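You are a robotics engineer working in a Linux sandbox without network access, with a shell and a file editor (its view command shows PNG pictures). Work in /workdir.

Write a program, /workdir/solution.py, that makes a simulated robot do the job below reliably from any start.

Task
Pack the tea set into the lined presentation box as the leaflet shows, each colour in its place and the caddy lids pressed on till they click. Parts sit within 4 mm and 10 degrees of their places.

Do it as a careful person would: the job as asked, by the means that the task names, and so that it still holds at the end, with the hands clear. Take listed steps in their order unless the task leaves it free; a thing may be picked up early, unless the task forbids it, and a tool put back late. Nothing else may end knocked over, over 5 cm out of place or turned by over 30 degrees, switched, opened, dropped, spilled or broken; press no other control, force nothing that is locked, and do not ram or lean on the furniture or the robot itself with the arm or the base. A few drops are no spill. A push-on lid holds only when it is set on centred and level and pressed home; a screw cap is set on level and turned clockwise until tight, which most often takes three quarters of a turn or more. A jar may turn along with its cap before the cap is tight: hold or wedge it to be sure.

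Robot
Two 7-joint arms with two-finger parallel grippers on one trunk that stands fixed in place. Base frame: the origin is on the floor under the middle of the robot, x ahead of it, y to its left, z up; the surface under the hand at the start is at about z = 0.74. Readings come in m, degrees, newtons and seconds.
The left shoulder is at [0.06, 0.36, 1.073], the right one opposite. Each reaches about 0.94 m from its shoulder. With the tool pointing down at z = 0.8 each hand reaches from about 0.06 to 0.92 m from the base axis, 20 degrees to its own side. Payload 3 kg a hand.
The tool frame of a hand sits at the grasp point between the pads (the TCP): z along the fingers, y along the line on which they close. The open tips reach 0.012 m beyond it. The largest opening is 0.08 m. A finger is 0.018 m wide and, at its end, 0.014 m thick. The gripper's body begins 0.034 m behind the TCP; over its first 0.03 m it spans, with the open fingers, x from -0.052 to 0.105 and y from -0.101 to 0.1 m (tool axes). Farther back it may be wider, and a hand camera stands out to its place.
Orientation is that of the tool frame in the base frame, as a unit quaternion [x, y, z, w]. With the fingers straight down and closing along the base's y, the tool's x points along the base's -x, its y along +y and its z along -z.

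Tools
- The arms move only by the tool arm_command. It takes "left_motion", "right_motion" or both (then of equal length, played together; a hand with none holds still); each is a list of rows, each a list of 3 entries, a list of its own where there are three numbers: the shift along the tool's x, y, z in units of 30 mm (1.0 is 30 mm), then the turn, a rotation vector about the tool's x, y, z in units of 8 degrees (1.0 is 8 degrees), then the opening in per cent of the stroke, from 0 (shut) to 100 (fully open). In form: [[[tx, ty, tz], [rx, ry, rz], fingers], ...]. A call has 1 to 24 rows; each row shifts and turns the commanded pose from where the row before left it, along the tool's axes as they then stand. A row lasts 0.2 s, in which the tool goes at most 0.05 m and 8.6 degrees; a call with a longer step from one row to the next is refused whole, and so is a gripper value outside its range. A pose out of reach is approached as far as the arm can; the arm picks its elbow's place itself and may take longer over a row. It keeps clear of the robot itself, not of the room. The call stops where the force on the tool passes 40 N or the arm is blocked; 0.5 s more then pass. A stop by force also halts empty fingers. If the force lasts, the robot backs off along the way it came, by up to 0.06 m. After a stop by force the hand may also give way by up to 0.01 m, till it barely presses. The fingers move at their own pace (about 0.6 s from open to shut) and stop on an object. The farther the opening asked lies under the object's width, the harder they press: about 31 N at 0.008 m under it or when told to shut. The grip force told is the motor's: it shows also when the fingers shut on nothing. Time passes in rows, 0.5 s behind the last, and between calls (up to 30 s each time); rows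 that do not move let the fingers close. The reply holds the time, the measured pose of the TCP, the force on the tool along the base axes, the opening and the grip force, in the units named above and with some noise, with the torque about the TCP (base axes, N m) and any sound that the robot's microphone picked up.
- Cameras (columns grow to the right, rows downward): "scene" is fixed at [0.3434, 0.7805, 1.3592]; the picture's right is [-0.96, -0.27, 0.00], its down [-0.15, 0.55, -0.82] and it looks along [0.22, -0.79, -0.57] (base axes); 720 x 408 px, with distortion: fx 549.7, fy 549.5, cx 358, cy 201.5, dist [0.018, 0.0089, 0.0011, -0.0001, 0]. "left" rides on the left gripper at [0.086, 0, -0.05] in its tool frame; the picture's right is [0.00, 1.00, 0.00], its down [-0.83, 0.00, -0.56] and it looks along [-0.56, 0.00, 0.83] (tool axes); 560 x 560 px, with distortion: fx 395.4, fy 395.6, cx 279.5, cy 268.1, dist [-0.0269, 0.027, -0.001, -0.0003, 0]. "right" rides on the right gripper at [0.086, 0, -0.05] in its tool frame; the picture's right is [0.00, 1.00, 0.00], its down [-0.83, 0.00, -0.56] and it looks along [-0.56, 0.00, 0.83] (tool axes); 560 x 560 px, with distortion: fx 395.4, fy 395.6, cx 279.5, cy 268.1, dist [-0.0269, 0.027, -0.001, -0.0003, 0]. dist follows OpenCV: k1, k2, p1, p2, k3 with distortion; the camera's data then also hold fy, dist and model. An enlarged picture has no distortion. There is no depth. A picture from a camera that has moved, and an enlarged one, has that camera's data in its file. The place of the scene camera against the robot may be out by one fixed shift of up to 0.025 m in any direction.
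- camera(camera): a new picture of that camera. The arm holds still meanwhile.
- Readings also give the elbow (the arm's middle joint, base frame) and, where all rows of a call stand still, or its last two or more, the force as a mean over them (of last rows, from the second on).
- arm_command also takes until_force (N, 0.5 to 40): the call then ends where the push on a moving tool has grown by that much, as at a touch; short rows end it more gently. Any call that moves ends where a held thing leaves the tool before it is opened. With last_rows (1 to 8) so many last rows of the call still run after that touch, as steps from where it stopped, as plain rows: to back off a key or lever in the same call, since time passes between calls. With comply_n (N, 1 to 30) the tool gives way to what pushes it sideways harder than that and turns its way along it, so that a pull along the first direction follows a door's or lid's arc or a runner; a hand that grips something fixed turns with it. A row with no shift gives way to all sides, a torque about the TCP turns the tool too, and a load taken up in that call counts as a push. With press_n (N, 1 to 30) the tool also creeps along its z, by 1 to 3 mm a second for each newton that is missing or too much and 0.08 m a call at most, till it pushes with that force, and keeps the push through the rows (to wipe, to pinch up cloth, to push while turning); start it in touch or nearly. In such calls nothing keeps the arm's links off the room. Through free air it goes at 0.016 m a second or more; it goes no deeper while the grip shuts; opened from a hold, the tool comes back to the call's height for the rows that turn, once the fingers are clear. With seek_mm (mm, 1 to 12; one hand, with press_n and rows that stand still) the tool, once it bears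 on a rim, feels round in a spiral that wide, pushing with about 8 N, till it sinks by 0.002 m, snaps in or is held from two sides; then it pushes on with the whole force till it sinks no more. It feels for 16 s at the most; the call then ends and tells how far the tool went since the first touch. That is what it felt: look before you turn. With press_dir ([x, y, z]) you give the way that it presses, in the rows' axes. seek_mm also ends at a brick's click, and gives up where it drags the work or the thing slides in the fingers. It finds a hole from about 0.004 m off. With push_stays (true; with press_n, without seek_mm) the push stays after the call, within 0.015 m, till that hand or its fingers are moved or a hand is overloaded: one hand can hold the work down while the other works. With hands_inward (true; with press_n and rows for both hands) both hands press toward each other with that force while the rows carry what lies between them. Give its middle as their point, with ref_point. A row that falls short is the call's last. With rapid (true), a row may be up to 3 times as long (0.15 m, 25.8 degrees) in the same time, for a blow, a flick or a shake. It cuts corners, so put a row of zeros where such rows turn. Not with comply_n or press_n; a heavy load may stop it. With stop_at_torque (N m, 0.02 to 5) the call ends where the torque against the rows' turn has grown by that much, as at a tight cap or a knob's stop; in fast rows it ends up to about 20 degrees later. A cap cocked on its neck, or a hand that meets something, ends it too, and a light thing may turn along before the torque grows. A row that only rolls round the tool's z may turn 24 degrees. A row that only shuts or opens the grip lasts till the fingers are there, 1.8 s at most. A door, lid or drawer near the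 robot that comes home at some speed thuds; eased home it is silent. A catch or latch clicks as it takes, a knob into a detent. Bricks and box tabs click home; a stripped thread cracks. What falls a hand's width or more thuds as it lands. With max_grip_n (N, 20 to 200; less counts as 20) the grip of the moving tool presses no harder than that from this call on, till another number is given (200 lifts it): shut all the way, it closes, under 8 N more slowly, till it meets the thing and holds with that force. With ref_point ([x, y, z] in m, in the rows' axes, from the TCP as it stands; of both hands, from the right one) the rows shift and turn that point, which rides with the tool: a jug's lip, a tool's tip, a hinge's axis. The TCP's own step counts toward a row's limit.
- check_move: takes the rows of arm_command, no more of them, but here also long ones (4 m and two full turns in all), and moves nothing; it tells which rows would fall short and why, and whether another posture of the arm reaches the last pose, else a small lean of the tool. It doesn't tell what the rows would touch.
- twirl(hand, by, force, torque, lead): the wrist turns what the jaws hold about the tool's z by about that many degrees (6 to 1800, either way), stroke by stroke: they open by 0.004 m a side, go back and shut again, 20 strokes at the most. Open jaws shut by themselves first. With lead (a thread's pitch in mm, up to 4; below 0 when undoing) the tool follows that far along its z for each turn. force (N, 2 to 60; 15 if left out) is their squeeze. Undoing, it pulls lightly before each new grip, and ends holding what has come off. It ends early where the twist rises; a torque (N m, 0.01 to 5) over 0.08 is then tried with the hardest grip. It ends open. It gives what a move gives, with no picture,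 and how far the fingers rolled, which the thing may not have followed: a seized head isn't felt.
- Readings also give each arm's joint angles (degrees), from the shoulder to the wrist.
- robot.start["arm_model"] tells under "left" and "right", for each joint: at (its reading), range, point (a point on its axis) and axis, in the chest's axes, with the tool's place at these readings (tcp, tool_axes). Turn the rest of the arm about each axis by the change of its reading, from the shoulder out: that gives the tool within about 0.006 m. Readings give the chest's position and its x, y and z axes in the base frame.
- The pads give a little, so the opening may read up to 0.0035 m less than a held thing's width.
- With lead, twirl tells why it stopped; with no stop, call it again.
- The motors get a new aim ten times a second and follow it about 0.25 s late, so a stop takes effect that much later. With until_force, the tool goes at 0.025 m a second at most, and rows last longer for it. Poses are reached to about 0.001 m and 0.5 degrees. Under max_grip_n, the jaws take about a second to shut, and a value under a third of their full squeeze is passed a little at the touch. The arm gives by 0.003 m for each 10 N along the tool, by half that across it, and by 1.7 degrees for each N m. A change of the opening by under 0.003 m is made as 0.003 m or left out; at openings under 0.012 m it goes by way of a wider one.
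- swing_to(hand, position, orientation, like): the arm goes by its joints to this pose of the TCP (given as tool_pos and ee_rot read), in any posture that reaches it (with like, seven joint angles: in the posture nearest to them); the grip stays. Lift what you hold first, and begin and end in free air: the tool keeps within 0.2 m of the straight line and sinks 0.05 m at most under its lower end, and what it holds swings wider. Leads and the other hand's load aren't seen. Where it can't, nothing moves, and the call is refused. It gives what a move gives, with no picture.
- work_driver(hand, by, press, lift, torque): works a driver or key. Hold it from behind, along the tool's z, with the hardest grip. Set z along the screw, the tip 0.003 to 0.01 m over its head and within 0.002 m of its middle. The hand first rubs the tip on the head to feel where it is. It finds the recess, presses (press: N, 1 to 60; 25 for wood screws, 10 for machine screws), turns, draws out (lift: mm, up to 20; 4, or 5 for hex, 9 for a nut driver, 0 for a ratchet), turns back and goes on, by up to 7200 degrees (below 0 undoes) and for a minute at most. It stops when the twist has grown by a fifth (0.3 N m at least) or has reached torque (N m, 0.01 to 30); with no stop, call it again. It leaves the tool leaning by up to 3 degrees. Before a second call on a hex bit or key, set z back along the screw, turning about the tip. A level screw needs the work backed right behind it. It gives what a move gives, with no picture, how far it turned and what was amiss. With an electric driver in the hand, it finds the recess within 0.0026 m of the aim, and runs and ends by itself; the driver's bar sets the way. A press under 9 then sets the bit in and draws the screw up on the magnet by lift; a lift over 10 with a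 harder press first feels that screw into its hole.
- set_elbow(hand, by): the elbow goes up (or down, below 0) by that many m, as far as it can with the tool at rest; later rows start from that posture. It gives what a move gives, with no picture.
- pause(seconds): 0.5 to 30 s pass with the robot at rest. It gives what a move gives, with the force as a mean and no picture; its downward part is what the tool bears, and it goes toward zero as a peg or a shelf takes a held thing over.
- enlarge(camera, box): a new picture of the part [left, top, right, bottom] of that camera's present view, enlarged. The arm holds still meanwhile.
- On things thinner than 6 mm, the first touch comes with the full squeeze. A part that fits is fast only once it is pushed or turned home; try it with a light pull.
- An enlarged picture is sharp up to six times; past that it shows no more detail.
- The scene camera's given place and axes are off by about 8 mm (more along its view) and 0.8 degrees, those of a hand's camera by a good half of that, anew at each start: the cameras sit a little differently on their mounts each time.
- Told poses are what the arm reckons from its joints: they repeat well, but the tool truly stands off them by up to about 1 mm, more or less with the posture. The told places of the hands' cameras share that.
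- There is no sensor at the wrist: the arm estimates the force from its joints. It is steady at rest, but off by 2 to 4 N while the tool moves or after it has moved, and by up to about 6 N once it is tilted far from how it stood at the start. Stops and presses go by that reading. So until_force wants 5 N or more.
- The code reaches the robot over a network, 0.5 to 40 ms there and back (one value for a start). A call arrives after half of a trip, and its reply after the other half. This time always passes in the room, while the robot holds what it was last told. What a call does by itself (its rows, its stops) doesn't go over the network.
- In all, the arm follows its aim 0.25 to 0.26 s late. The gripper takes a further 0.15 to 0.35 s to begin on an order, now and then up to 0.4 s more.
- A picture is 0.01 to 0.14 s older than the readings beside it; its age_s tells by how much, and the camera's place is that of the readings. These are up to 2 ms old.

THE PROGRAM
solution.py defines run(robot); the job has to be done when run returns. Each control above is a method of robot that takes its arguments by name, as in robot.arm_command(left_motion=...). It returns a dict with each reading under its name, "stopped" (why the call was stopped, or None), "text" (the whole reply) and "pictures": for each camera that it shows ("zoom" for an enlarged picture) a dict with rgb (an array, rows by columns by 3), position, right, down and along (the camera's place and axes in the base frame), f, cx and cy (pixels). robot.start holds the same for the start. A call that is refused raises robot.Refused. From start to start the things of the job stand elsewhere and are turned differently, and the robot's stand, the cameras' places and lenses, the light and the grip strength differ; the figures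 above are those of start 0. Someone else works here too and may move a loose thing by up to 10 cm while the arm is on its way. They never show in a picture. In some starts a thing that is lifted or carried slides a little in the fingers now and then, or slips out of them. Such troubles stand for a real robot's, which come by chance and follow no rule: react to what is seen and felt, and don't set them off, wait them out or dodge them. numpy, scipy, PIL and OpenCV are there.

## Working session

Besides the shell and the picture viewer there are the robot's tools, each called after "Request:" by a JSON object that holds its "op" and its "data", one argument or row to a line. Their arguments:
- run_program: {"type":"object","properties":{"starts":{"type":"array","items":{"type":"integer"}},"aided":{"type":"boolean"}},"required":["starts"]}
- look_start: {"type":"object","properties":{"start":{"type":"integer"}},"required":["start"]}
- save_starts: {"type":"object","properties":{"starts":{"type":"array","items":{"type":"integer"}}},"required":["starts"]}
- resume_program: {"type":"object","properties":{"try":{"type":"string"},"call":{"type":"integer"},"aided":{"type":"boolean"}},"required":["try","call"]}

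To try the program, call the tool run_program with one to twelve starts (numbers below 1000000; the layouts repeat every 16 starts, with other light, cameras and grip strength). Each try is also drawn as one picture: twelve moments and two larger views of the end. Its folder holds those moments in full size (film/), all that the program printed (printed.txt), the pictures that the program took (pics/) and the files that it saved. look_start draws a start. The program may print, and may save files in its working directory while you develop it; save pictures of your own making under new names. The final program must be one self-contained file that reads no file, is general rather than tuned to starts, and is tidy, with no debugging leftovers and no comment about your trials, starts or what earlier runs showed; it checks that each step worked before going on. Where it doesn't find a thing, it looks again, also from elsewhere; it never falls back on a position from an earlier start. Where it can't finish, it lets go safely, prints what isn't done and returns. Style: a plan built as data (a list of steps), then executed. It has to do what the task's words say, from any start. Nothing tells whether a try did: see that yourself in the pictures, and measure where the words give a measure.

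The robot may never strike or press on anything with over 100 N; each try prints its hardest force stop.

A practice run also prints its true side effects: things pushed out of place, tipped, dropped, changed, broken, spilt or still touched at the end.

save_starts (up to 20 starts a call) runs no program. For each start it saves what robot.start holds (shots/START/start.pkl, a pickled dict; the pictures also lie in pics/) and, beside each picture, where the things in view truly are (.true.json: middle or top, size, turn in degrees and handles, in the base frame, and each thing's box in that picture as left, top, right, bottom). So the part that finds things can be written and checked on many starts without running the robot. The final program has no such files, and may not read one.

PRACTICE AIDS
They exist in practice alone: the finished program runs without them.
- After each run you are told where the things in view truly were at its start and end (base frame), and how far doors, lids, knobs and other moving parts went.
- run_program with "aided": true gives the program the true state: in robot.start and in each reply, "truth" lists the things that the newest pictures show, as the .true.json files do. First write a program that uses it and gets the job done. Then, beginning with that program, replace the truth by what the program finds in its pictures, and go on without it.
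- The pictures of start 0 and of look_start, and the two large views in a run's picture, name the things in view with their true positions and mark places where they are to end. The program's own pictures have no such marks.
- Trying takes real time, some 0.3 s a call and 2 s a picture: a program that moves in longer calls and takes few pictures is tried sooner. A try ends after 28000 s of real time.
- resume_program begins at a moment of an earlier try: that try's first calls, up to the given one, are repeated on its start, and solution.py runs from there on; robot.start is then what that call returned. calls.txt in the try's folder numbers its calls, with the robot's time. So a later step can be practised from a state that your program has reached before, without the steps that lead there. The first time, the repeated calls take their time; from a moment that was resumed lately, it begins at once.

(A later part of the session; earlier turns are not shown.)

```bash
cd /workdir; cat src/50_planner.py src/60_hand.py
```

```text
# ---------------------------------------------------------------------------
# Choosing the next move
# ---------------------------------------------------------------------------

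# A pick is a way to take a part up; if it isn't direct, the part is set down on the table to be taken anew.
Pick = namedtuple("Pick", "price step hand grasps tool hold opening direct", defaults=(False,))
# A put is a way to set the held part down at a pose; it is let go `drop` above that.
Put = namedtuple("Put", "price pose opening drop")

REGRIP_PRICE, RAKE_PRICE = 3.0, 20.0
ANY_TURN = np.arange(0, 360, 10)


def cheapest(options):
    return min((option for option in options if option and np.isfinite(option.price)),
               key=lambda option: option.price, default=None)


def raking(tools):
    """The shift by which a hand that is laid far over draws a thing toward itself."""
    return frame(np.eye(3), -0.06 * unit(tools[..., :3, 2] * [1, 1, 0]))


class Planner:
    def __init__(self, scene, hands):
        self.scene, self.hands = scene, hands
        self.failed = []        # tool poses at which a part could not be taken

    def room(self, part=None, packed=(), without=()):
        """The room round a part as it is now, or as it will be once some steps are done."""
        poses = {thing: thing.pose for thing in self.scene.known(but=part) if thing not in without}
        for step in packed:
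            if self.scene[step.part] is not part:
                poses[self.scene[step.part]] = self.scene.seat(step, poses)
        return Room(self.scene, poses)

    def seats(self, step, turns):
        """The poses at which a step's part may be let go, and how far above its seat they are."""
        drops = np.repeat(sorted({0, step.slack * MM}), len(turns))
        return self.scene.seat(step) @ level(0, 0, 0, np.resize(turns, len(drops))), drops

    def rate_picks(self, part, hand, grasps, room):
        tools = part.pose @ grasps.tools
        price, opening = room.rate(hand.arm, tools, grasps)
        live = np.isfinite(price)
        if grasps.rough and live.any():
            swept = np.minimum(gaps(room.points, (tools @ grasps.holds)[live], [bounds(part.shape.skin)], MM),
                               gaps(room.points, tools[live], finger_boxes(grasps.width + grasps.plays[-1] / 2), MM))
            price[live] += np.interp(swept / MM, [-6, 0], [8, 0], left=np.inf)
        for tool in self.failed:
            price += 4 * alike(tools, tool, 0.02, 25)
        return price + grasps.prices + hand.effort(tools), opening

    def rate_seat(self, step, hand, grasps, room):
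        """The price of packing the part with each of these grasps."""
        turns = self.scene[step.part].kind.turns
        poses, drops = self.seats(step, turns or (0,))
        prices = np.min([room.rate(hand.arm, raised(pose, drop) @ grasps.tools, grasps, True)[0] + 0.7 * (drop > 0)
                         for pose, drop in zip(poses, drops)], 0)
        return prices if turns else np.full(len(prices), prices.min())

    def search(self, step, room, onward, limit=np.inf):
        """The cheapest pick below a limit, where onward(hand, grasps, prices) adds the price of what follows."""
        part, best = self.scene[step.part], None
        for grasps, hand in itertools.product(part.kind.grasps, self.hands):
            if grasps.prices.min() >= limit:
                break
            price, opening = self.rate_picks(part, hand, grasps, room)
            if price.min() < limit:
                price = price + onward(hand, grasps, price)
            k = price.argmin()
            if price[k] < limit:
                limit = price[k]
                best = Pick(limit, step, hand, grasps, part.pose @ grasps.tools[k], grasps.holds[k], opening[k])
        return best

    def any_pick(self, step, room):
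        return self.search(step, room, lambda *_: 0)

    def direct(self, step):
        room = self.room(self.scene[step.part])
        pick = self.search(step, room, lambda hand, grasps, _:
                           np.inf if grasps.rough else self.rate_seat(step, hand, grasps, room))
        return pick and pick._replace(direct=True)

    def ideal(self, step):
        """The hand and grasp that will pack a step's part best; the tool is given in the part's frame."""
        part = self.scene[step.part]
        room, best = self.room(part, [other for other in PLAN if other.stage < step.stage]), None
        for grasps, hand in itertools.product(part.kind.grasps, self.hands):
            if not grasps.rough and not (best and grasps.prices.min() >= best.price):
                price = grasps.prices + self.rate_seat(step, hand, grasps, room)
                k = price.argmin()
                best = cheapest([best, Pick(price[k], step, hand, grasps, grasps.tools[k], grasps.holds[k], None)])
        return best

    def relay(self, step, limit=np.inf):
        """The best way to bring a part to where it is easier to take."""
        part, ideal = self.scene[step.part], self.ideal(step)
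        extra = REGRIP_PRICE + (ideal.price if ideal else 0)

        def onward(hand, grasps, prices):
            put = self.rest(step, hand, grasps, grasps.holds[prices.argmin()], ideal)
            return np.where(np.arange(len(prices)) == prices.argmin(), put.price if put else np.inf, np.inf)

        pick = self.search(step, self.room(part), onward, limit - extra)
        return pick and pick._replace(price=pick.price + extra)

    def seat(self, step, hand, grasps, hold):
        """The best way to pack the part that the hand holds; `hold` is the part's pose in the tool's frame."""
        part = self.scene[step.part]
        poses, drops = self.seats(step, part.kind.turns or ANY_TURN)
        if part.kind.turns is None:
            poses = poses @ level(0, 0, 0, wrap(yaw_of(hand.tool @ hold) - yaw_of(poses[0])))
        tools = raised(poses, drops) @ inverse(hold)
        price, opening = self.room(part).rate(hand.arm, tools, grasps, True)
        return cheapest(map(Put, price + 0.7 * (drops > 0) + hand.effort(tools, stay=2.5), poses, opening, drops))

    def push(self, step):
        """The best way to press a lid that sits on its caddy."""
        lid, options = self.scene[step.part], []
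        room = self.room(lid)
        for pushes, hand in itertools.product(LID_PUSHES, self.hands):
            price = self.rate_picks(lid, hand, pushes, room)[0]
            options.append(Pick(price.min(), step, hand, pushes, lid.pose @ pushes.tools[price.argmin()], None, 0))
        return cheapest(options)

    def rake(self, step):
        """The best way to draw the scoop nearer, with the tips of the shut fingers in its channel."""
        scoop, options = self.scene[step.part], []
        room = self.room(scoop)
        for rakes, hand in itertools.product(SCOOP_RAKES, self.hands) if scoop.kind is SCOOP else ():
            tools = scoop.pose @ rakes.tools
            price = RAKE_PRICE + self.rate_picks(scoop, hand, rakes, room)[0]
            price += room.rate(hand.arm, raking(tools) @ tools, rakes)[0]
            for k in np.flatnonzero(np.isfinite(price)):
                if gaps(room.points, (raking(tools[k]) @ scoop.pose)[None], [bounds(scoop.shape.skin)], 0.02) > 0.01:
                    options.append(Pick(price[k], step, hand, rakes, tools[k], None, 0))
        return cheapest(options)

    def free_spots(self, part, room, hands):
        """Open places on the table, well apart, each with its price."""
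        chart = Chart((0.36, -0.36), (0.82, 0.36), 0.015)
        spots = chart.places(*np.indices(chart.shape)).reshape(-1, 2)
        free = cKDTree(np.vstack([room.points[:, :2], self.scene.taken])).query(spots)[0] - part.shape.span
        price = np.interp(free, [0.015, 0.04, 0.08], [3, 0.8, 0], left=np.inf)
        price += np.linalg.norm(spots - part.place[:2], axis=1)
        for hand in hands:
            price += np.interp(np.linalg.norm(spots - hand.arm.shoulder[:2], axis=1), [0.35, 0.48, 0.72, 0.8],
                               [1, 0, 0, 1], right=np.inf)
        while np.isfinite(price.min()):
            spot = spots[price.argmin()]
            yield spot, price.min()
            price[np.linalg.norm(spots - spot, axis=1) < 0.07] = np.inf

    def rest(self, step, hand, grasps, hold, ideal):
        """The best way to stand the held part on the table, for its ideal grasp to take it. A coaster would topple."""
        part, best = self.scene[step.part], None
        if part.kind is COASTER:
            return None
        room = self.room(part)
        spots = self.free_spots(part, room, [hand, ideal.hand] if ideal else [hand])
        for spot, spot_price in itertools.islice(spots, 10):
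            if best and spot_price >= best.price - 0.3:
                break
            poses = level(*spot, self.scene.table, ANY_TURN)
            price, opening = room.rate(hand.arm, poses @ inverse(hold), grasps, True)
            if ideal:
                onward = room.rate(ideal.hand.arm, poses @ ideal.tool, ideal.grasps)[0]
                price += onward if part.kind.turns else onward.min()
            price += spot_price + np.abs(wrap(ANY_TURN - yaw_of(part.pose))) / 600
            best = cheapest([best, *map(Put, price, poses, opening, itertools.repeat(0))])
        return best

    def early(self, stage):
        """A pick that fetches a later part now, because the packed box would be in the way of the hand by then."""
        for step in PLAN:
            part = self.scene[step.part]
            if step.stage > stage and part.base is None and not part.lost:
                then = self.any_pick(step, self.room(part, [other for other in PLAN if other.stage <= step.stage]))
                if not then or then.price > 7:
                    now = self.any_pick(step, self.room(part))
                    pick = now and (not then or now.price < then.price - 2) and self.relay(step)
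                    if pick:
                        return pick
        return None

    def unblock(self, step):
        """A pick that takes away a loose part which is in the way of the hand."""
        part = self.scene[step.part]
        loose = {self.scene[other.part]: other for other in PLAN if other is not step
                 and not self.scene[other.part].lost and self.scene[other.part].base is None}
        pick = self.any_pick(step, self.room(part, without=loose))
        for thing, other in loose.items() if pick else ():
            if gaps(thing.skin(), pick.tool[None], [*HAND_BOXES, *finger_boxes(pick.opening)], 7 * MM) < 4 * MM:
                away = self.relay(other)
                if away:
                    return away
        return None

    def deal(self, steps):
        """Share parts that are all alike out among their steps, so that each gets a seat that suits its grasp."""
        picks = [[self.direct(step._replace(part=other.part)) for other in steps] for step in steps]
        prices = [[pick.price if pick else 99 for pick in row] for row in picks]
        poses = [self.scene[step.part].pose for step in steps]
        for step, k in zip(steps, linear_sum_assignment(prices)[1]):
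            self.scene[step.part].pose = poses[k]

    def choose(self, steps):
        """The pick that gets on best with these steps: the first that is easy, or else the least hard."""
        if len(coasters := [step for step in steps if self.scene[step.part].kind is COASTER]) > 1:
            self.deal(coasters)
        options = []
        for step in steps:
            pick = self.direct(step)
            if not pick or pick.price > REGRIP_PRICE + 1:
                pick = self.relay(step, pick.price if pick else np.inf) or pick
            if pick and pick.price < 7:
                return pick
            options += [pick, self.rake(step)]
        return cheapest(options) or next(filter(None, map(self.unblock, steps)), None)


# ---------------------------------------------------------------------------
# A hand: its moves, its grip and its camera
# ---------------------------------------------------------------------------

FULL_OPENING = WIDEST * MM
CAMERA_PLACE, CAMERA_SQUINT = np.array([86, 0, -50]) * MM, 34.2
TOUCH_N = 7

# grasps: the family of grasps that holds the part;  hold: the part's pose in the tool's frame
Load = namedtuple("Load", "step part grasps hold")


class Hand:
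    def __init__(self, robot, name):
        self.robot, self.name, self.eye, self.load = robot, name, Eye(), None
        self.arm = Arm(np.add(robot.start["chest position"], robot.start["arm_model"][name]["point"][0]))
        self.home = pose_of(np.array([0.38, 0.47 * self.arm.side, 1.08, 0, 0, 0]))
        self.opening, self.heard = FULL_OPENING, ""
        self.read(robot.start)

    def read(self, reply):
        self.tool = frame(Rotation.from_quat(reply[self.name + "_ee_rot"]).as_matrix(), reply[self.name + "_tool_pos"])
        self.width, self.elbow = reply[self.name + "_grip_width"], np.array(reply[self.name + "_elbow"])
        self.heard += reply.get("heard") or ""

    def near(self, tool, distance, angle):
        return alike(self.tool, tool, distance, angle)

    def effort(self, tools, stay=0.4):
        """A small price for going to each pose, so that of equal choices the nearest one wins."""
        change = self.arm.stance(tools) - self.arm.stance(self.tool)
        way, turn = np.linalg.norm(change[..., :2], axis=-1), np.linalg.norm(change[..., 3:], axis=-1)
        return way + turn / 500 + stay * ((way > 0.01) | (turn > 4))

    def holding(self):
        grasps = self.load.grasps
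        return max(MM, grasps.width - 5 * MM) < self.width < grasps.width + (12 if grasps.rough else 4) * MM

    def clicked(self):
        return "snap" in self.heard or "click" in self.heard

    def boxes(self):
        """The fingers and their load, in the tool's frame."""
        if not self.load:
            return finger_boxes(max(self.width, self.opening))
        return np.vstack([finger_boxes(self.width), [bounds(apply(self.load.hold, self.load.part.shape.skin))]])

    def raise_elbow(self):
        """Bring the elbow back up if it has swung out to one side."""
        wrist, elbow = self.arm.posture(self.tool)[0], self.elbow - self.arm.shoulder
        side = unit(np.cross(UP, wrist))
        if abs(elbow @ side) > 0.5 * elbow @ np.cross(unit(wrist), side):
            with contextlib.suppress(self.robot.Refused):
                self.read(self.robot.set_elbow(hand=self.name, by=0.3))

    def play(self, poses, **options):
        """Go through these poses, a row each, while they are in reach. Tells whether the arm was stopped on the way."""
        steps = inverse(np.vstack([[self.tool], poses[:-1]])) @ poses
        turns = np.degrees(Rotation.from_matrix(steps[:, :3, :3]).as_rotvec())
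        fingers = 0.0 if self.load else float(min(100, 100 * self.opening / FULL_OPENING))
        rows = [[(step[:3, 3] / 0.03).tolist(), (turn / 8).tolist(), fingers] for step, turn in zip(steps, turns)]
        for first in range(0, len(rows), 24):
            try:
                reply = self.robot.arm_command(**{self.name + "_motion": rows[first:first + 24]}, **options)
            except self.robot.Refused as refusal:
                raise Trouble(f"a move was refused: {refusal}") from refusal
            self.read(reply)
            if self.load and not self.holding():
                raise Trouble(f"the {self.load.part.name} slipped out of the fingers")
            if reply["stopped"] or not self.near(poses[:first + 24][-1], 12 * MM, 5):
                break
        return bool(reply["stopped"])

    def follow(self, stances, stride=0.045):
        """Go through free air by way of these stances, with a short rest at each, and make sure of the arrival."""
        goal = pose_of(stances[-1])
        for _ in range(3):
            way = [self.arm.stance(self.tool)]
            for stance in stances:
                if np.abs((stance - way[-1]) / [MM, MM, MM, 1, 1, 1]).max() > 1:
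                    way += [*between(way[-1], stance, stride, 7.2), stance]
            if self.play(pose_of(np.array(way[1:] + way[-1:]))):
                raise Trouble("the hand met something on its way")
            if self.near(goal, 3 * MM, 1.5):
                return
            if not self.near(goal, 0.05, 20):
                break
            stances = stances[-1:]
        raise Trouble("the hand did not get to where it was sent")

    def lift(self, height, stride=0.012):
        self.follow([self.arm.stance(raised(self.tool, height))], stride)

    def slide(self, poses, stride, force=TOUCH_N):
        """Go gently through these poses till something is felt. Tells whether something was."""
        stances = self.arm.stance(np.array([self.tool, *poses]))
        way = np.vstack([between(a, b, stride, 2) for a, b in zip(stances, stances[1:])])
        return self.play(pose_of(way), until_force=force)

    def lower(self, tool, stride, force=TOUCH_N):
        """Get right above a pose and go down to it. Tells whether something was felt on the way."""
        return self.slide([raised(tool, max(0, self.tool[2, 3] - tool[2, 3] - MM)), tool], stride, force)

    def drag(self, tool):
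        """Go to a pose nearby while bearing down lightly."""
        start = self.arm.stance(self.tool)
        way = np.vstack([3 * [start], between(start, self.arm.stance(tool), 3.2 * MM, 2)])
        self.play(pose_of(way), press_n=5, press_dir=(-self.tool[2, :3]).tolist())

    def grip(self, opening):
        self.opening = opening
        self.play(self.tool[None])

    def look(self):
        """A picture, taken once the arm has come to rest."""
        picture = self.robot.camera(camera=self.name)["pictures"][self.name]
        return View(picture, self.eye, self.tool, self.width)

    def viewpoint(self, target, distance, yaw, elevation):
        """The tool pose from which the camera looks down at a target; the yaw counts toward the arm's own side."""
        rotation = attitude([yaw * self.arm.side, 90 - elevation - CAMERA_SQUINT, 0])
        along = turn_matrix([0, -CAMERA_SQUINT, 0])[:, 2]
        return frame(rotation, target - rotation @ (CAMERA_PLACE + distance * along))
```

```bash
cd /workdir; cat src/70_job.py; cat dev/debug.py dev/drop.py dev/build.sh
```

```text
# ---------------------------------------------------------------------------
# The job
# ---------------------------------------------------------------------------

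# Each hand's views of the table: (x, y toward its own side, distance, yaw, elevation)
SURVEY = [(0.58, 0.48, 0.42, 0, 72), (0.45, 0.24, 0.42, 0, 80), (0.78, 0.27, 0.45, 0, 62),
          (0.76, 0.03, 0.46, -25, 60), (0.50, 0.00, 0.40, -70, 75), (0.80, 0.02, 0.40, -185, 88),
          (0.82, 0.32, 0.40, -170, 88), (0.74, 0.50, 0.40, -150, 88), (0.60, 0.50, 0.40, -75, 70)]
# Views of one place: (yaw, elevation)
GLANCES = [(0, 75), (-75, 75), (-165, 85), (0, 58), (40, 65), (-40, 62), (-120, 80), (-25, 48), (25, 48)]
# Shifts at which to try a part that catches on the rim of its seat, in mm: (ahead, aside) as the hand sees it
PECKS = [(0, 0), (2.4, 0), (-2.4, 0), (0, 1.8), (0, -1.8), (4.8, 0), (-4.8, 0), (2, 2), (-2, 2), (-2, -2), (2, -2)]

HOVER = 70 * MM         # a part is looked at from this far above its grasp
POISE = 28 * MM         # and, with its seat, from this far above where the two first touch
CLICK_N = 28
TRIES = 7


class Job:
    def __init__(self, robot):
        self.hands = [Hand(robot, "left"), Hand(robot, "right")]
        self.scene = Scene()
        self.planner = Planner(self.scene, self.hands)
        self.setbacks = dict.fromkeys(PLAN, 0)

    # -- getting about and looking

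    def go(self, hand, tool):
        hand.raise_elbow()
        hand.follow(self.planner.room().route(hand.arm, hand.tool, tool, hand.boxes(), bool(hand.load)))

    def park(self, hand):
        if not hand.near(hand.home, 0.02, 10):
            self.go(hand, hand.home)

    def travel(self, hand, tool):
        """Take one hand somewhere, with the other out of its way."""
        self.park(self.hands[1 - self.hands.index(hand)])
        self.go(hand, tool)

    def view_from(self, hand, tool):
        self.travel(hand, tool)
        view = hand.look()
        if hand.load:
            view.blank(apply(hand.tool, corners(hand.boxes()[-1], 4 * MM)))
        return view

    def survey(self, shift=0.0):
        views = []
        for hand in self.hands:
            hand.opening = FULL_OPENING
            views += [self.view_from(hand, hand.viewpoint([x + shift, y * hand.arm.side, self.scene.table], *angle))
                      for x, y, *angle in SURVEY]
        return views

    def glance(self, place, count, hand=None, distance=0.33):
        """A few views of one place, from different sides."""
        hand = hand or min(self.hands, key=lambda hand: np.linalg.norm(hand.arm.shoulder - place))
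        hand.opening = hand.opening if hand.load else FULL_OPENING
        tools = np.array([hand.viewpoint(place, distance, *angle) for angle in GLANCES])
        price = hand.arm.strain(tools) + 9 * (self.planner.room().body_gap(hand.arm, tools, 0.03) < 0.02)
        return [self.view_from(hand, tool) for tool in tools[price < 3][:count]]

    def take_stock(self):
        for shift in (0.0, -0.04, 0.02):
            try:
                return self.scene.take_stock(self.survey(shift))
            except Trouble as trouble:
                print(f"{trouble}; looking again")
        raise Trouble("the table could not be made out")

    def find(self, part):
        """Look for a part round where it last was, and failing that, all over the table."""
        if part.pose is not None:
            self.scene.review(self.glance(part.place, 3), (part.place[:2] - 0.17, part.place[:2] + 0.17))
        if part.lost:
            self.scene.review(self.survey(-0.02), WORK_AREA)
        if part.lost:
            raise Trouble(f"the {part.name} was not found")

    # -- taking a part up

    def approach(self, pick):
        """Look at the part from above its grasp and choose the grasp again, till the choice stands."""
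        part = self.scene[pick.step.part]
        for _ in range(3):
            hand, hand.opening = pick.hand, pick.opening
            if not self.scene.remeasure(part, [self.view_from(hand, raised(pick.tool, HOVER))]):
                raise Trouble(f"the {part.name} is not where it was")
            again = self.planner.direct(pick.step) if pick.direct else self.planner.relay(pick.step)
            if not again or again.price > pick.price + REGRIP_PRICE:
                break
            pick = again
            if pick.hand is hand and hand.near(raised(pick.tool, HOVER), 15 * MM, 12):
                return pick
        raise Trouble(f"the {part.name} needs another grasp")

    def take(self, pick):
        hand, part = pick.hand, self.scene[pick.step.part]
        if abs(pick.opening - hand.opening) > MM:
            hand.grip(pick.opening)
        felt = hand.lower(raised(pick.tool, 26 * MM), 5 * MM) or hand.lower(pick.tool, 3 * MM)
        if not felt or hand.tool[2, 3] < pick.tool[2, 3] + 2 * MM:
            hand.grip(0)
            hand.load = Load(pick.step, part, pick.grasps, pick.hold)
            if hand.holding():
                part.held = True
                return hand.lift(0.03)
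            hand.load = None
            hand.grip(pick.opening)
        self.planner.failed.append(pick.tool)
        part.lost = True
        raise Trouble(f"the {part.name} could not be gripped")

    def rake(self, pick):
        """Draw a part that lies too far out to be gripped nearer with the fingertips."""
        hand, part = pick.hand, self.scene[pick.step.part]
        hand.opening = 0
        there = self.scene.remeasure(part, [self.view_from(hand, raised(pick.tool, HOVER))])
        if not there or not (pick := self.planner.rake(pick.step)) or pick.hand is not hand:
            raise Trouble(f"the {part.name} is not where it was")
        self.travel(hand, raised(pick.tool, 0.03))
        hand.lower(raised(pick.tool, 10 * MM), 5 * MM)
        hand.lower(raised(pick.tool, -3 * MM), MM, 5)
        start = hand.tool
        hand.drag(raking(start) @ start)
        self.scene.move(part, frame(np.eye(3), (hand.tool - start)[:3, 3] * [1, 1, 0]) @ part.pose)
        hand.lift(HOVER)
        self.scene.remeasure(part, [hand.look()])

    # -- setting it down

    def let_go(self, hand, opening, pose):
        part, hand.load = hand.load.part, None
        part.held = False
        self.scene.move(part, pose)
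        hand.grip(opening)
        hand.lift(HOVER)

    def sight_load(self, hand):
        """Measure how the hand holds its part. Gives the picture without the part, or None if it wasn't made out."""
        view, part = hand.look(), hand.load.part
        hold = self.scene.measure_held(part, view, hand.load.hold)
        if hold is None:
            return None
        hand.load = hand.load._replace(hold=hold)
        view.blank(apply(hand.tool @ hold, part.shape.skin * 1.04))
        return view

    def set_aside(self, hand):
        """Stand the held part on a free spot of the table, or else back where it came from."""
        if not hand.load.grasps.rough:
            self.sight_load(hand)
        step, part, grasps, hold = hand.load
        for tries_left in (3, 2, 1, 0):
            put = tries_left and self.planner.rest(step, hand, grasps, hold, self.planner.ideal(step))
            put = put or Put(0, part.pose, grasps.width + grasps.plays[-1], 0)
            tool = put.pose @ inverse(hold)
            self.travel(hand, raised(tool, 0.05))
            if not hand.lower(raised(tool, 14 * MM), 5 * MM) or not tries_left:
                hand.lower(raised(tool, -5 * MM), 2.5 * MM)
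                return self.let_go(hand, put.opening, put.pose)
            self.scene.taken = np.vstack([self.scene.taken, put.pose[:2, 3]])
            hand.lift(0.04)

    def sight_base(self, hand, view):
        """Measure what the held part goes into. Tells whether the view showed it where it had been."""
        base = self.scene[hand.load.step.base]
        if base is self.scene.box:
            return self.scene.measure_box([view])
        match = self.scene.measure(base, [view], standing(base.kind, 3 * MM) + [RISE])
        if match.score > 0.5:
            self.scene.move(base, match.pose)
        return match.score > 0.5

    def seek_base(self, hand):
        """Look from farther off for the box, and for the vessel in it that is to take the held part."""
        views = self.glance(self.scene.box.place, 2, hand)
        self.scene.review(views, WORK_AREA)
        for step in PLAN:
            if step.part == hand.load.step.base:
                self.confirm(step, views)

    def insert(self, hand, put, again):
        """Lower the held part into its seat; after a miss, try round that as well. Tells whether it went in."""
        step, seat = hand.load.step, put.pose @ inverse(hand.load.hold)
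        aside = unit(seat[:3, 1] * [1, 1, 0])
        deep = max(put.drop + 2.5 * MM, (0.6 if again or step.click else 0.3) * step.entry * MM)
        for peck in PECKS if again else PECKS[:1]:
            tool = frame(np.eye(3), np.dot(peck, [np.cross(aside, UP), aside]) * MM) @ seat
            over = raised(tool, (step.entry + 6) * MM)
            if any(peck):
                hand.lift(over[2, 3] + 3 * MM - hand.tool[2, 3])
            if hand.lower(over, 5 * MM):
                break
            hand.lower(raised(tool, put.drop or -2.5 * MM), 2 * MM)
            if hand.tool[2, 3] - seat[2, 3] < deep:
                return True
        return False

    def pack(self, hand):
        step, part, grasps, _ = hand.load
        misses, sought = 0, False

        def poise():
            put = self.planner.seat(step, hand, grasps, hand.load.hold)
            return put, put and raised(put.pose, step.entry * MM + POISE) @ inverse(hand.load.hold)

        for _ in range(5):
            put, above = poise()
            if not put or misses == 3:
                break
            self.travel(hand, above)
            view = self.sight_load(hand)
            if not view:
                break
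            if not self.sight_base(hand, view) and not sought:
                sought = True
                self.seek_base(hand)
            put, above = poise()
            if put and hand.near(above, 8 * MM, 5):
                hand.heard = ""
                if self.insert(hand, put, again=misses > 0):
                    self.let_go(hand, put.opening, put.pose)
                    part.base, part.clicked = self.scene[step.base], hand.clicked()
                    self.confirm(step, [hand.look()])
                    return self.press(step) if step.click else None
                misses += 1
                hand.lift(above[2, 3] - hand.tool[2, 3])
        raise Trouble(f"the {part.name} did not go in")

    def confirm(self, step, views):
        """Make sure that a packed part sits at its seat, with more views if these leave a doubt."""
        part = self.scene[step.part]
        self.scene.measure_box(views)
        if self.scene.sits_right(step, views):
            return
        views = self.glance(part.place + part.shape.height / 2 * UP, 3, distance=0.19)
        self.scene.measure_box(views)
        if self.scene.sits_right(step, views) is False:
            part.base = None
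            self.scene.remeasure(part, views)
            raise Trouble(f"the {part.name} does not sit right")

    def press(self, step):
        """Press a lid that sits on its caddy with the shut fingers, till it clicks."""
        lid, push = self.scene[step.part], self.planner.push(step)
        if not push:
            raise Trouble(f"there is no way to press the {lid.name}")
        hand, hand.opening, hand.heard = push.hand, 0, ""
        self.travel(hand, raised(push.tool, 0.03))
        hand.lower(raised(push.tool, 4 * MM), 5 * MM)
        hand.slide([raised(push.tool, -CLICK_N * 0.65 * MM)], MM, CLICK_N)
        hand.lift(HOVER)
        lid.clicked = lid.clicked or hand.clicked()
        self.confirm(step, [hand.look()])
        if not lid.clicked:
            raise Trouble(f"the {lid.name} did not click")

    # -- working through the plan

    def free(self, hand, at_once):
        """Raise a hand clear of the things, and rid it of its load: at once where it is, or else on a free spot."""
        if hand.load and hand.holding() and at_once:
            hand.lower(raised(hand.tool, self.scene.table - hand.tool[2, 3]), 5 * MM)
            self.let_go(hand, hand.width + 8 * MM, hand.tool @ hand.load.hold)
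        if hand.load and not hand.holding():
            part, pose, hand.load = hand.load.part, hand.tool @ hand.load.hold, None
            part.pose, part.lost, part.held = level(*pose[:2, 3], self.scene.table), True, False
        if hand.tool[2, 3] < self.scene.table + 0.1:
            hand.lift(self.scene.table + 0.12 - hand.tool[2, 3])
        if hand.load:
            self.set_aside(hand)

    def attempt(self, task, *arguments):
        """Do a task, and tell whether that went well. After a setback both hands are made free again."""
        tasks = [lambda: task(*arguments)] + [
            lambda at_once=at_once: [self.free(hand, at_once) for hand in self.hands] for at_once in (0, 0, 1, 1)]
        for number, action in enumerate(tasks):
            try:
                action()
                return number == 0
            except Trouble as trouble:
                print(trouble)
        return False

    def done(self, step):
        part = self.scene[step.part]
        return part.base is not None and (part.clicked or not step.click)

    def due(self, stage):
        """The steps of a stage that are not done, can be done, and have not been given up."""
        return [step for step in PLAN if step.stage == stage and not self.done(step)
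                and (step.base == "box" or self.scene[step.base].base) and self.setbacks[step] < TRIES]

    def carry_out(self, pick):
        if pick.hold is None:
            return self.rake(pick)
        pick = self.approach(pick)
        self.take(pick)
        if pick.direct:
            self.pack(pick.hand)
        else:
            self.set_aside(pick.hand)

    def try_pick(self, pick, step):
        went_well = self.attempt(self.carry_out, pick)
        self.setbacks[step] += 0.5 * (not pick.direct) if went_well else 1

    def work(self, stage):
        """Pack the parts of one stage, after fetching those of later stages that it would shut in."""
        while (pick := self.planner.early(stage)) and self.setbacks[pick.step] < 2:
            self.try_pick(pick, pick.step)
        while steps := self.due(stage):
            if step := next((step for step in steps if self.scene[step.part].base), None):
                self.setbacks[step] += 2 * (not self.attempt(self.press, step))
            elif step := next((step for step in steps if self.scene[step.part].lost), None):
                self.setbacks[step] += 0.25 if self.attempt(self.find, self.scene[step.part]) else TRIES / 3
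            elif pick := self.planner.choose(steps):
                self.try_pick(pick, pick.step if pick.step in steps else steps[0])
            else:
                print(f"there is no way to take the {steps[0].part}")
                self.setbacks[steps[0]] += TRIES / 2
                self.scene[steps[0].part].lost = True

    def inspect(self):
        """Look the box over; a part that does not sit right is due again."""
        views = self.glance(self.scene.box.place, 3)
        self.scene.review(views, WORK_AREA)
        covered = [part.base for part in self.scene.parts.values()]
        for step in PLAN:
            if self.scene[step.part].base and self.scene[step.part] not in covered:
                self.attempt(self.confirm, step, views)

    def execute(self):
        stages = sorted({step.stage for step in PLAN})
        self.take_stock()
        for _ in range(4):
            for stage in stages:
                self.work(stage)
            self.inspect()
            if not any(map(self.due, stages)):
                break

    def withdraw(self):
        for hand in self.hands:
            hand.opening = FULL_OPENING
            self.park(hand)


def run(robot):
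    job = Job(robot)
    job.attempt(job.execute)
    job.attempt(job.withdraw)
    left = [step.part for step in PLAN if not job.done(step)]
    print("Not done: " + ", ".join(left) if left else "The tea set is packed.")


# ======== dev only ========
import pickle, time, traceback, functools
_log = open('log.txt', 'w', buffering=1); _state = {'t': 0, 'n': 0, 'pic': 0}; _snaps = []
def L(*a): print('%4d %6.1f' % (_state['n'], _state['t']), *a, file=_log)
def _r(v, k=1): return np.round(np.asarray(v, float), k).tolist()
def _d(a, b):
    d = inverse(a) @ b
    return 'd%s r%s' % (_r(d[:3, 3] * 1e3), _r(np.degrees(Rotation.from_matrix(d[:3, :3]).as_rotvec())))
class Recorder:
    def __init__(s, robot):
        s._r = robot; s.start = robot.start; s.Refused = robot.Refused; s._log = [('start', {}, s._slim(robot.start))]
    def _slim(s, r):
        r = dict(r)
        if r.get('pictures'): r['pictures'] = {c: {k: v for k, v in p.items() if k != 'rgb'} for c, p in r['pictures'].items()}
        return r
    def __getattr__(s, name):
        def f(**kw):
            _state['n'] += 1
            try: r = getattr(s._r, name)(**kw)
            except s.Refused as e:
                s._log.append((name, kw, {'refused': str(e)})); L('REFUSED', e); raise
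            s._log.append((name, kw, s._slim(r))); _state['t'] = r.get('t', _state['t']); _state['last'] = r
            if r.get('pictures'): _state['pic'] += 1
            extra = [l for l in r['text'].split('\n') if not l.startswith(('left_', 'right_', 'chest', 't:', 'taken', 'stops so far')) and 'allow a turn' not in l and 'as much as was asked' not in l]
            if extra: L('   TEXT', ' | '.join(extra)[:400])
            return r
        return f
def _wrap(owner, name, after):
    f = getattr(owner, name) if owner else globals()[name]
    def g(*a, **k):
        t = time.process_time(); r = f(*a, **k); after(r, time.process_time() - t, *a, **k); return r
    setattr(owner, name, g) if owner else globals().__setitem__(name, g)
def _pick(tag):
    def after(p, dt, s, *a):
        if p: L(tag, p.step.part, p.hand.name, 'direct' if p.direct else 'RELAY', 'price %.1f' % p.price, _r(p.tool[:3, 3], 3), _r(p.hand.arm.stance(p.tool)[3:], 0), 'open %.1f' % (p.opening * 1e3), 'rough' * p.grasps.rough, '%.1fs' % dt)
    return after
_wrap(Planner, 'choose', _pick('== CHOOSE')); _wrap(Planner, 'early', _pick('== EARLY')); _wrap(Job, 'approach', _pick('  final'))
_wrap(Planner, 'seat', lambda p, dt, *a: L('  seat', p and 'price %.1f open %.1f drop %.1f' % (p.price, p.opening * 1e3, p.drop * 1e3)))
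def _played(r, dt, h, poses, **k):
    R = _state['last']
    L('    %s %s n%d' % (h.name[0], 'feel' if k else 'move', len(poses)), 'STOP' * r, 'z %.1f' % ((h.tool[2, 3] - .74) * 1e3), 'err', _r((h.tool[:3, 3] - poses[-1][:3, 3]) * 1e3), '%.1fdeg' % np.degrees(Rotation.from_matrix((inverse(h.tool) @ poses[-1])[:3, :3]).magnitude()),
      'w %.1f' % (h.width * 1e3), 'F', R[h.name + '_ft_force'], 'q', _r(R[h.name + '_joint angles'], 0) if len(poses) > 8 and not k else '')
_wrap(Hand, 'play', _played)
def _looked(v, dt, h): v.index = _state['pic']; v.call = _state['n']; v.hand = h.name
_wrap(Hand, 'look', _looked)
_fit = fit
def fit(shape, pose, views, freedom, pivot=None, floor=0.0):
    m = _fit(shape, pose, views, freedom, pivot, floor)
    if _state.get('verbose'):
        name = next((k for k, v in globals().items() if isinstance(v, Kind) and v.shape is shape), '?')
        L('      fit', name, 'pic', [v.call for v in views][:3], 'score %.2f seen %.2f' % (m.score, m.seen), _d(pose, m.pose) if pivot is None else 'held ' + _d(frame(views[0].tool[:3, :3], pivot), m.pose @ inverse(pose) @ frame(views[0].tool[:3, :3], pivot)))
        _snaps.append(dict(name=name, pose=pose, out=m.pose, score=m.score, seen=m.seen, freedom=np.array(freedom, float), pivot=pivot, floor=floor, views=[(v.index, v.call, v.hand, v.tool, v.width, v.eye.mount, v.eye.wood, np.packbits(v.open) if len(views) == 1 else None) for v in views]))
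    return m
def _verbose(owner, name):
    f = getattr(owner, name)
    def g(*a, **k):
        was = _state.get('verbose'); _state['verbose'] = True
        try: return f(*a, **k)
        finally: _state['verbose'] = was
    setattr(owner, name, g)
for _n in ('remeasure', 'measure_box', 'measure_held', 'sits_right'): _verbose(Scene, _n)
_verbose(Job, 'sight_base')
def _stock(r, dt, s, *a):
    L('STOCK %.0fs' % dt, 'table', s.table, 'lost', [t.name for t in [s.leaflet, *s.parts.values()] if t.lost], 'box', _r(s.box.place, 4))
_wrap(Scene, 'take_stock', _stock); _wrap(Scene, 'review', _stock)
_init = Trouble.__init__
def _tinit(s, *a): _init(s, *a); L('!! TROUBLE', *a)
Trouble.__init__ = _tinit
_run = run
def run(robot):
    r = Recorder(robot); t = time.time()
    try: _run(r)
    except Exception: L(traceback.format_exc()); raise
    finally:
        L('END real %.0f cpu %.0f' % (time.time() - t, time.process_time())); pickle.dump(r._log, open('rec.pkl', 'wb')); pickle.dump(_snaps, open('fits.pkl', 'wb'))


# ======== dev only: lets parts fall during carries ========
_rng = None; _dropped = {}
_getattr0 = Recorder.__getattr__
def _getattr1(s, name):
    f = _getattr0(s, name)
    if name != 'arm_command': return f
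    def g(**kw):
        key = next(k for k in kw if k.endswith('_motion')); rows = kw[key]
        if _state.get('drop') is None or len(kw) > 1: return f(**kw)
        n = _state['drop']
        if n >= len(rows) - 1 and _state['calls'] < 1:
            _state['drop'] = max(0, n - len(rows)); _state['calls'] += 1; return f(**kw)
        _state['drop'] = None; n = min(n, max(0, len(rows) - 3))
        rows = [list(r) for r in rows[:n + 4]]
        for r in rows[n:]: r[2] = _state['wide']
        f(**{key: rows}); L('@@ DROP', _state['who'])
        return dict(f(**{key: [[[0, 0, 0], [0, 0, 0], 0.0]]}), stopped='dropped')
    return g
Recorder.__getattr__ = _getattr1
_take0 = Job.take
def _take1(job, pick):
    global _rng
    _rng = _rng or np.random.default_rng(int(abs(job.hands[0].robot.start['left_tool_pos'][0]) * 1e4) + SEED)
    _take0(job, pick); name = pick.step.part; h = pick.hand
    if _dropped.setdefault(name, 0) == 0 and pick.direct and WHO(name) and _rng.uniform() < RATE:
        _dropped[name] = 1; _state.update(drop=int(_rng.integers(0, 12)), calls=0, who=name, wide=min(100.0, (h.width + .012) / .0008))
        if _rng.uniform() < TILT:
            _state['drop'] = None; spot, _ = next(job.planner.free_spots(h.load.part, job.planner.room(), [h]))
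            if _rng.uniform() < INBOX: spot = job.scene.box.place[:2] + _rng.uniform(-1, 1, 2) * [.08, .14]
            st = h.arm.stance(h.tool); st[:3] = *spot, job.scene.table + .1 + .06 * job.scene.over_box(np.r_[spot, 0]); st[3] = 180 * -h.arm.side + _rng.uniform(-30, 30); st[4:] = -_rng.uniform(40, 65), 0
            job.travel(h, pose_of(st)); _state.update(drop=0, calls=1); h.play(np.array(4 * [h.tool]))
    elif name in _dropped: _dropped[name] = 1
Job.take = _take1
#!/bin/bash
cd /workdir; cat src/*.py > solution.py; [ "$1" = debug ] && cat dev/debug.py >> solution.py; python3 -m py_compile solution.py && wc -l solution.py
```

```bash
cd /workdir; cat dev/sl.py dev/lab.py dev/f2.py; ls dev dev/sites | head -120; cat dev/sum.sh dev/lg.sh dev/ed.py
```

```text
from ov import *; from mont import mont
G=load('35'); globals().update(G)
def site(f):
    s=pickle.load(open(f if f.endswith('pkl') else 'sites/%s.pkl'%f,'rb')); S=Scene(); S.table,S.clutter,S.taken=s['table'],s['clutter'],s['taken']
    for t in [S.box,S.leaflet,S.rack,*S.parts.values()]:
        if t.name in s['poses']: t.pose,t.lost=s['poses'][t.name][0],False; b=s['poses'][t.name][1]; t.base=b and S[b]
    V=[]; eyes={}
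    for p,hand,tool,width,mount,wood in s['views']:
        e=eyes.setdefault(hand,Eye()); e.mount,e.wood,e.slack=mount,wood,1.5e-3; V.append(View(p,e,tool,width))
    part=S[s['part']]; part.pose=level(*s['place']); part.lost=True
    return S,part,V
if __name__=='__main__':
    ims=[]
    for f in sorted(glob.glob('sites/%s*.pkl'%sys.argv[1])):
        S,part,V=site(f); im=cv2.resize(V[0].image[40:440,80:480].astype(np.uint8)[...,::-1],(300,300),interpolation=cv2.INTER_AREA); cv2.putText(im,f[10:-4],(4,14),0,.5,(255,0,0),2); ims.append(im)
    mont(ims,6,1,'a.png')
from sl import *
FIX={'10_coaster4':(.69,-.127,.778),'10_pinkcup':(.663,.259,.754),'10_pitcher':(.695,-.06,.781),'10_yellowcup':(.549,.128,.769),'5_greencup':(.545,.208,.754),'5_pinkcup':(.689,.184,.759),
 '13_coaster3':(.618,-.25,.775),'13_coaster4':(.612,-.216,.759),'9_coaster1':(.701,-.145,.783),'9_scoop':(.678,-.032,.797)}
KNOWN={'10_coaster4':[('coaster 3','10_coaster3')],'13_coaster3':[('coaster 2','13_coaster2')],'13_coaster4':[('coaster 2','13_coaster2')],'9_coaster1':[('scoop','9_scoop')],'9_coaster2':[('scoop','9_scoop')],'5_coaster2':[('scoop','5_scoop')],'5_coaster4':[('scoop','5_scoop')],'10_coaster1':[('scoop','10_scoop')],'10_coaster3':[('scoop','10_scoop')]}
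NAMES=[f[10:-4] for f in sorted(glob.glob('sites/024*.pkl'))]
def labelled(n):
    S,part,V=site('024-'+n); c=np.array(FIX[n]) if n in FIX else apply(pickle.load(open('found0/024-%s.pkl'%n,'rb')),part.shape.height/2*UP)
    for a,b in KNOWN.get(n,[]): S[a].pose,S[a].lost=pickle.load(open('found0/024-%s.pkl'%b,'rb')),False
    return S,part,V,c
from lab import *
from fv import overlay
import time
def show(part, v, pose, label):
    sh = copy.copy(part.shape); sh.span *= 1.3; im = overlay(v, sh, pose, 0, 200); cv2.putText(im, label, (4, 14), 0, .42, (255, 0, 0), 1); return im
if __name__=='__main__':
  ims=[]
  for n in [n for n in NAMES if any(n.startswith(a) for a in sys.argv[2:])]:
    S,part,V,c=labelled(n); t=time.time(); out=[]; ce=part.shape.height/2*UP; best=Match(None)
    for k,spot in enumerate(itertools.islice(patches(S,part,V[:3],(part.place[:2]-.2,part.place[:2]+.2)),8)):
        m=pin_down(S,part,V[:3],spot)
        if m.score: out.append('%d:%.2f/%d/%.0f%s'%(k,m.score,m.count,lean_of(m.pose),'*'*int(np.linalg.norm(apply(m.pose,ce)-c)<.02)))
        if m.score>best.score: best=m
        if m.score>.8: break
    m=pin_down(S,part,V,apply(best.pose,ce)) if best.score else best
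    if m.score: ims.append(show(part,V[0],m.pose,'%s %.2f %.0f'%(n,m.score,lean_of(m.pose)))); pickle.dump(m.pose,open('found/024-%s.pkl'%n,'wb'))
    print(n,*out,'=>',m.score and '%.2f/%d/%.0f err %.1f'%(m.score,m.count,lean_of(m.pose),np.linalg.norm(apply(m.pose,ce)-c)*1e3),'%.0fs'%(time.time()-t),flush=True)
  mont(ims,8,1,sys.argv[1])
dev:
T6.pkl
a.png
b.png
box0.npy
box0.py
box1.npy
box1.py
build.sh
c.png
c1.py
c2.py
cal1.py
cal6.pkl
cand0.pkl
cand8.pkl
data.py
debug.py
drop.py
e1.py
e2.py
e3.py
ed.py
el.py
end.py
f2.py
fl.py
fm.py
found
found0
fv.py
h1.py
h2.py
h3.py
h4.py
h5.py
lab.py
lg.sh
lib0.py
lib1.py
m0.png
m1.png
m10.png
m11.png
m12.png
m13.png
m14.png
m15.png
m2.png
m3.png
m4.png
m5.png
m6.png
m7.png
m8.png
m9.png
mkx2.py
model_run.py
mont.py
mosaic.py
o1.txt
o2.txt
opt.py
ov.py
p1.py
p2.py
p3.py
prof.py
pt.py
q.py
q2.py
q3.py
rec.py
s1.py
scene0.pkl
scene1.pkl
scene10.pkl
scene11.pkl
scene12.pkl
scene13.pkl
scene14.pkl
scene15.pkl
scene2.pkl
scene3.pkl
scene4.pkl
scene5.pkl
scene6.pkl
scene7.pkl
scene8.pkl
scene9.pkl
sites
sites.py
sl.py
sum.sh
sv_017_start23.pkl
sv_017_start24.pkl
sv_017_start25.pkl
sv_017_start26.pkl
sv_017_start27.pkl
sv_017_start30.pkl
sv_017_start31.pkl
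sv_017_start35.pkl
sv_018_start47.pkl
sv_019_start48.pkl
sv_019_start49.pkl
sv_019_start50.pkl
sv_019_start52.pkl
sv_019_start63.pkl
sv_023_start68.pkl
sv_023_start69.pkl
sv_023_start70.pkl
sv_023_start71.pkl
sv_023_start72.pkl
sv_023_start73.pkl
sv_023_start74.pkl
sv_023_start75.pkl
sv_023_start76.pkl
sv_023_start77.pkl
sv_023_start78.pkl
sv_023_start83.pkl
#!/bin/bash
# summary of debug runs
for r in "$@"; do echo "== $r"; grep "TROUBLE\|TEXT\|RELAY\|EARLY\|END\|REFUSED\|Traceback\|Error\|STOCK.*lost \['" /workdir/runs/$r/log.txt | grep -v "heard: snap$\|final\|out of reach, approached as far as the arm can: row 1$" | cut -c1-${W:-170} | head -${N:-25}; done
#!/bin/bash
# lg.sh run from to [grep -v pattern]
awk -v a=$2 -v b=$3 '$1>=a && $1<=b' /workdir/runs/$1/log.txt | grep -v "seat price\|${4:-zzzz}" | sed 's/ q $//; s/  */ /g; s/, /,/g; s/r\[-*0.0,-*0.0,-*0.0\]//' | cut -c1-${W:-170}
def sub(f,*pairs):
    f='/workdir/src/'+f; s=open(f).read()
    for a,b in zip(pairs[::2],pairs[1::2]):
        assert s.count(a)==1,(f,a,s.count(a)); s=s.replace(a,b)
    open(f,'w').write(s)
def between(f,a,b,new):
    f='/workdir/src/'+f; s=open(f).read(); i=s.index(a); j=s.index(b,i) if b else len(s); open(f,'w').write(s[:i]+new+s[j:])
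```

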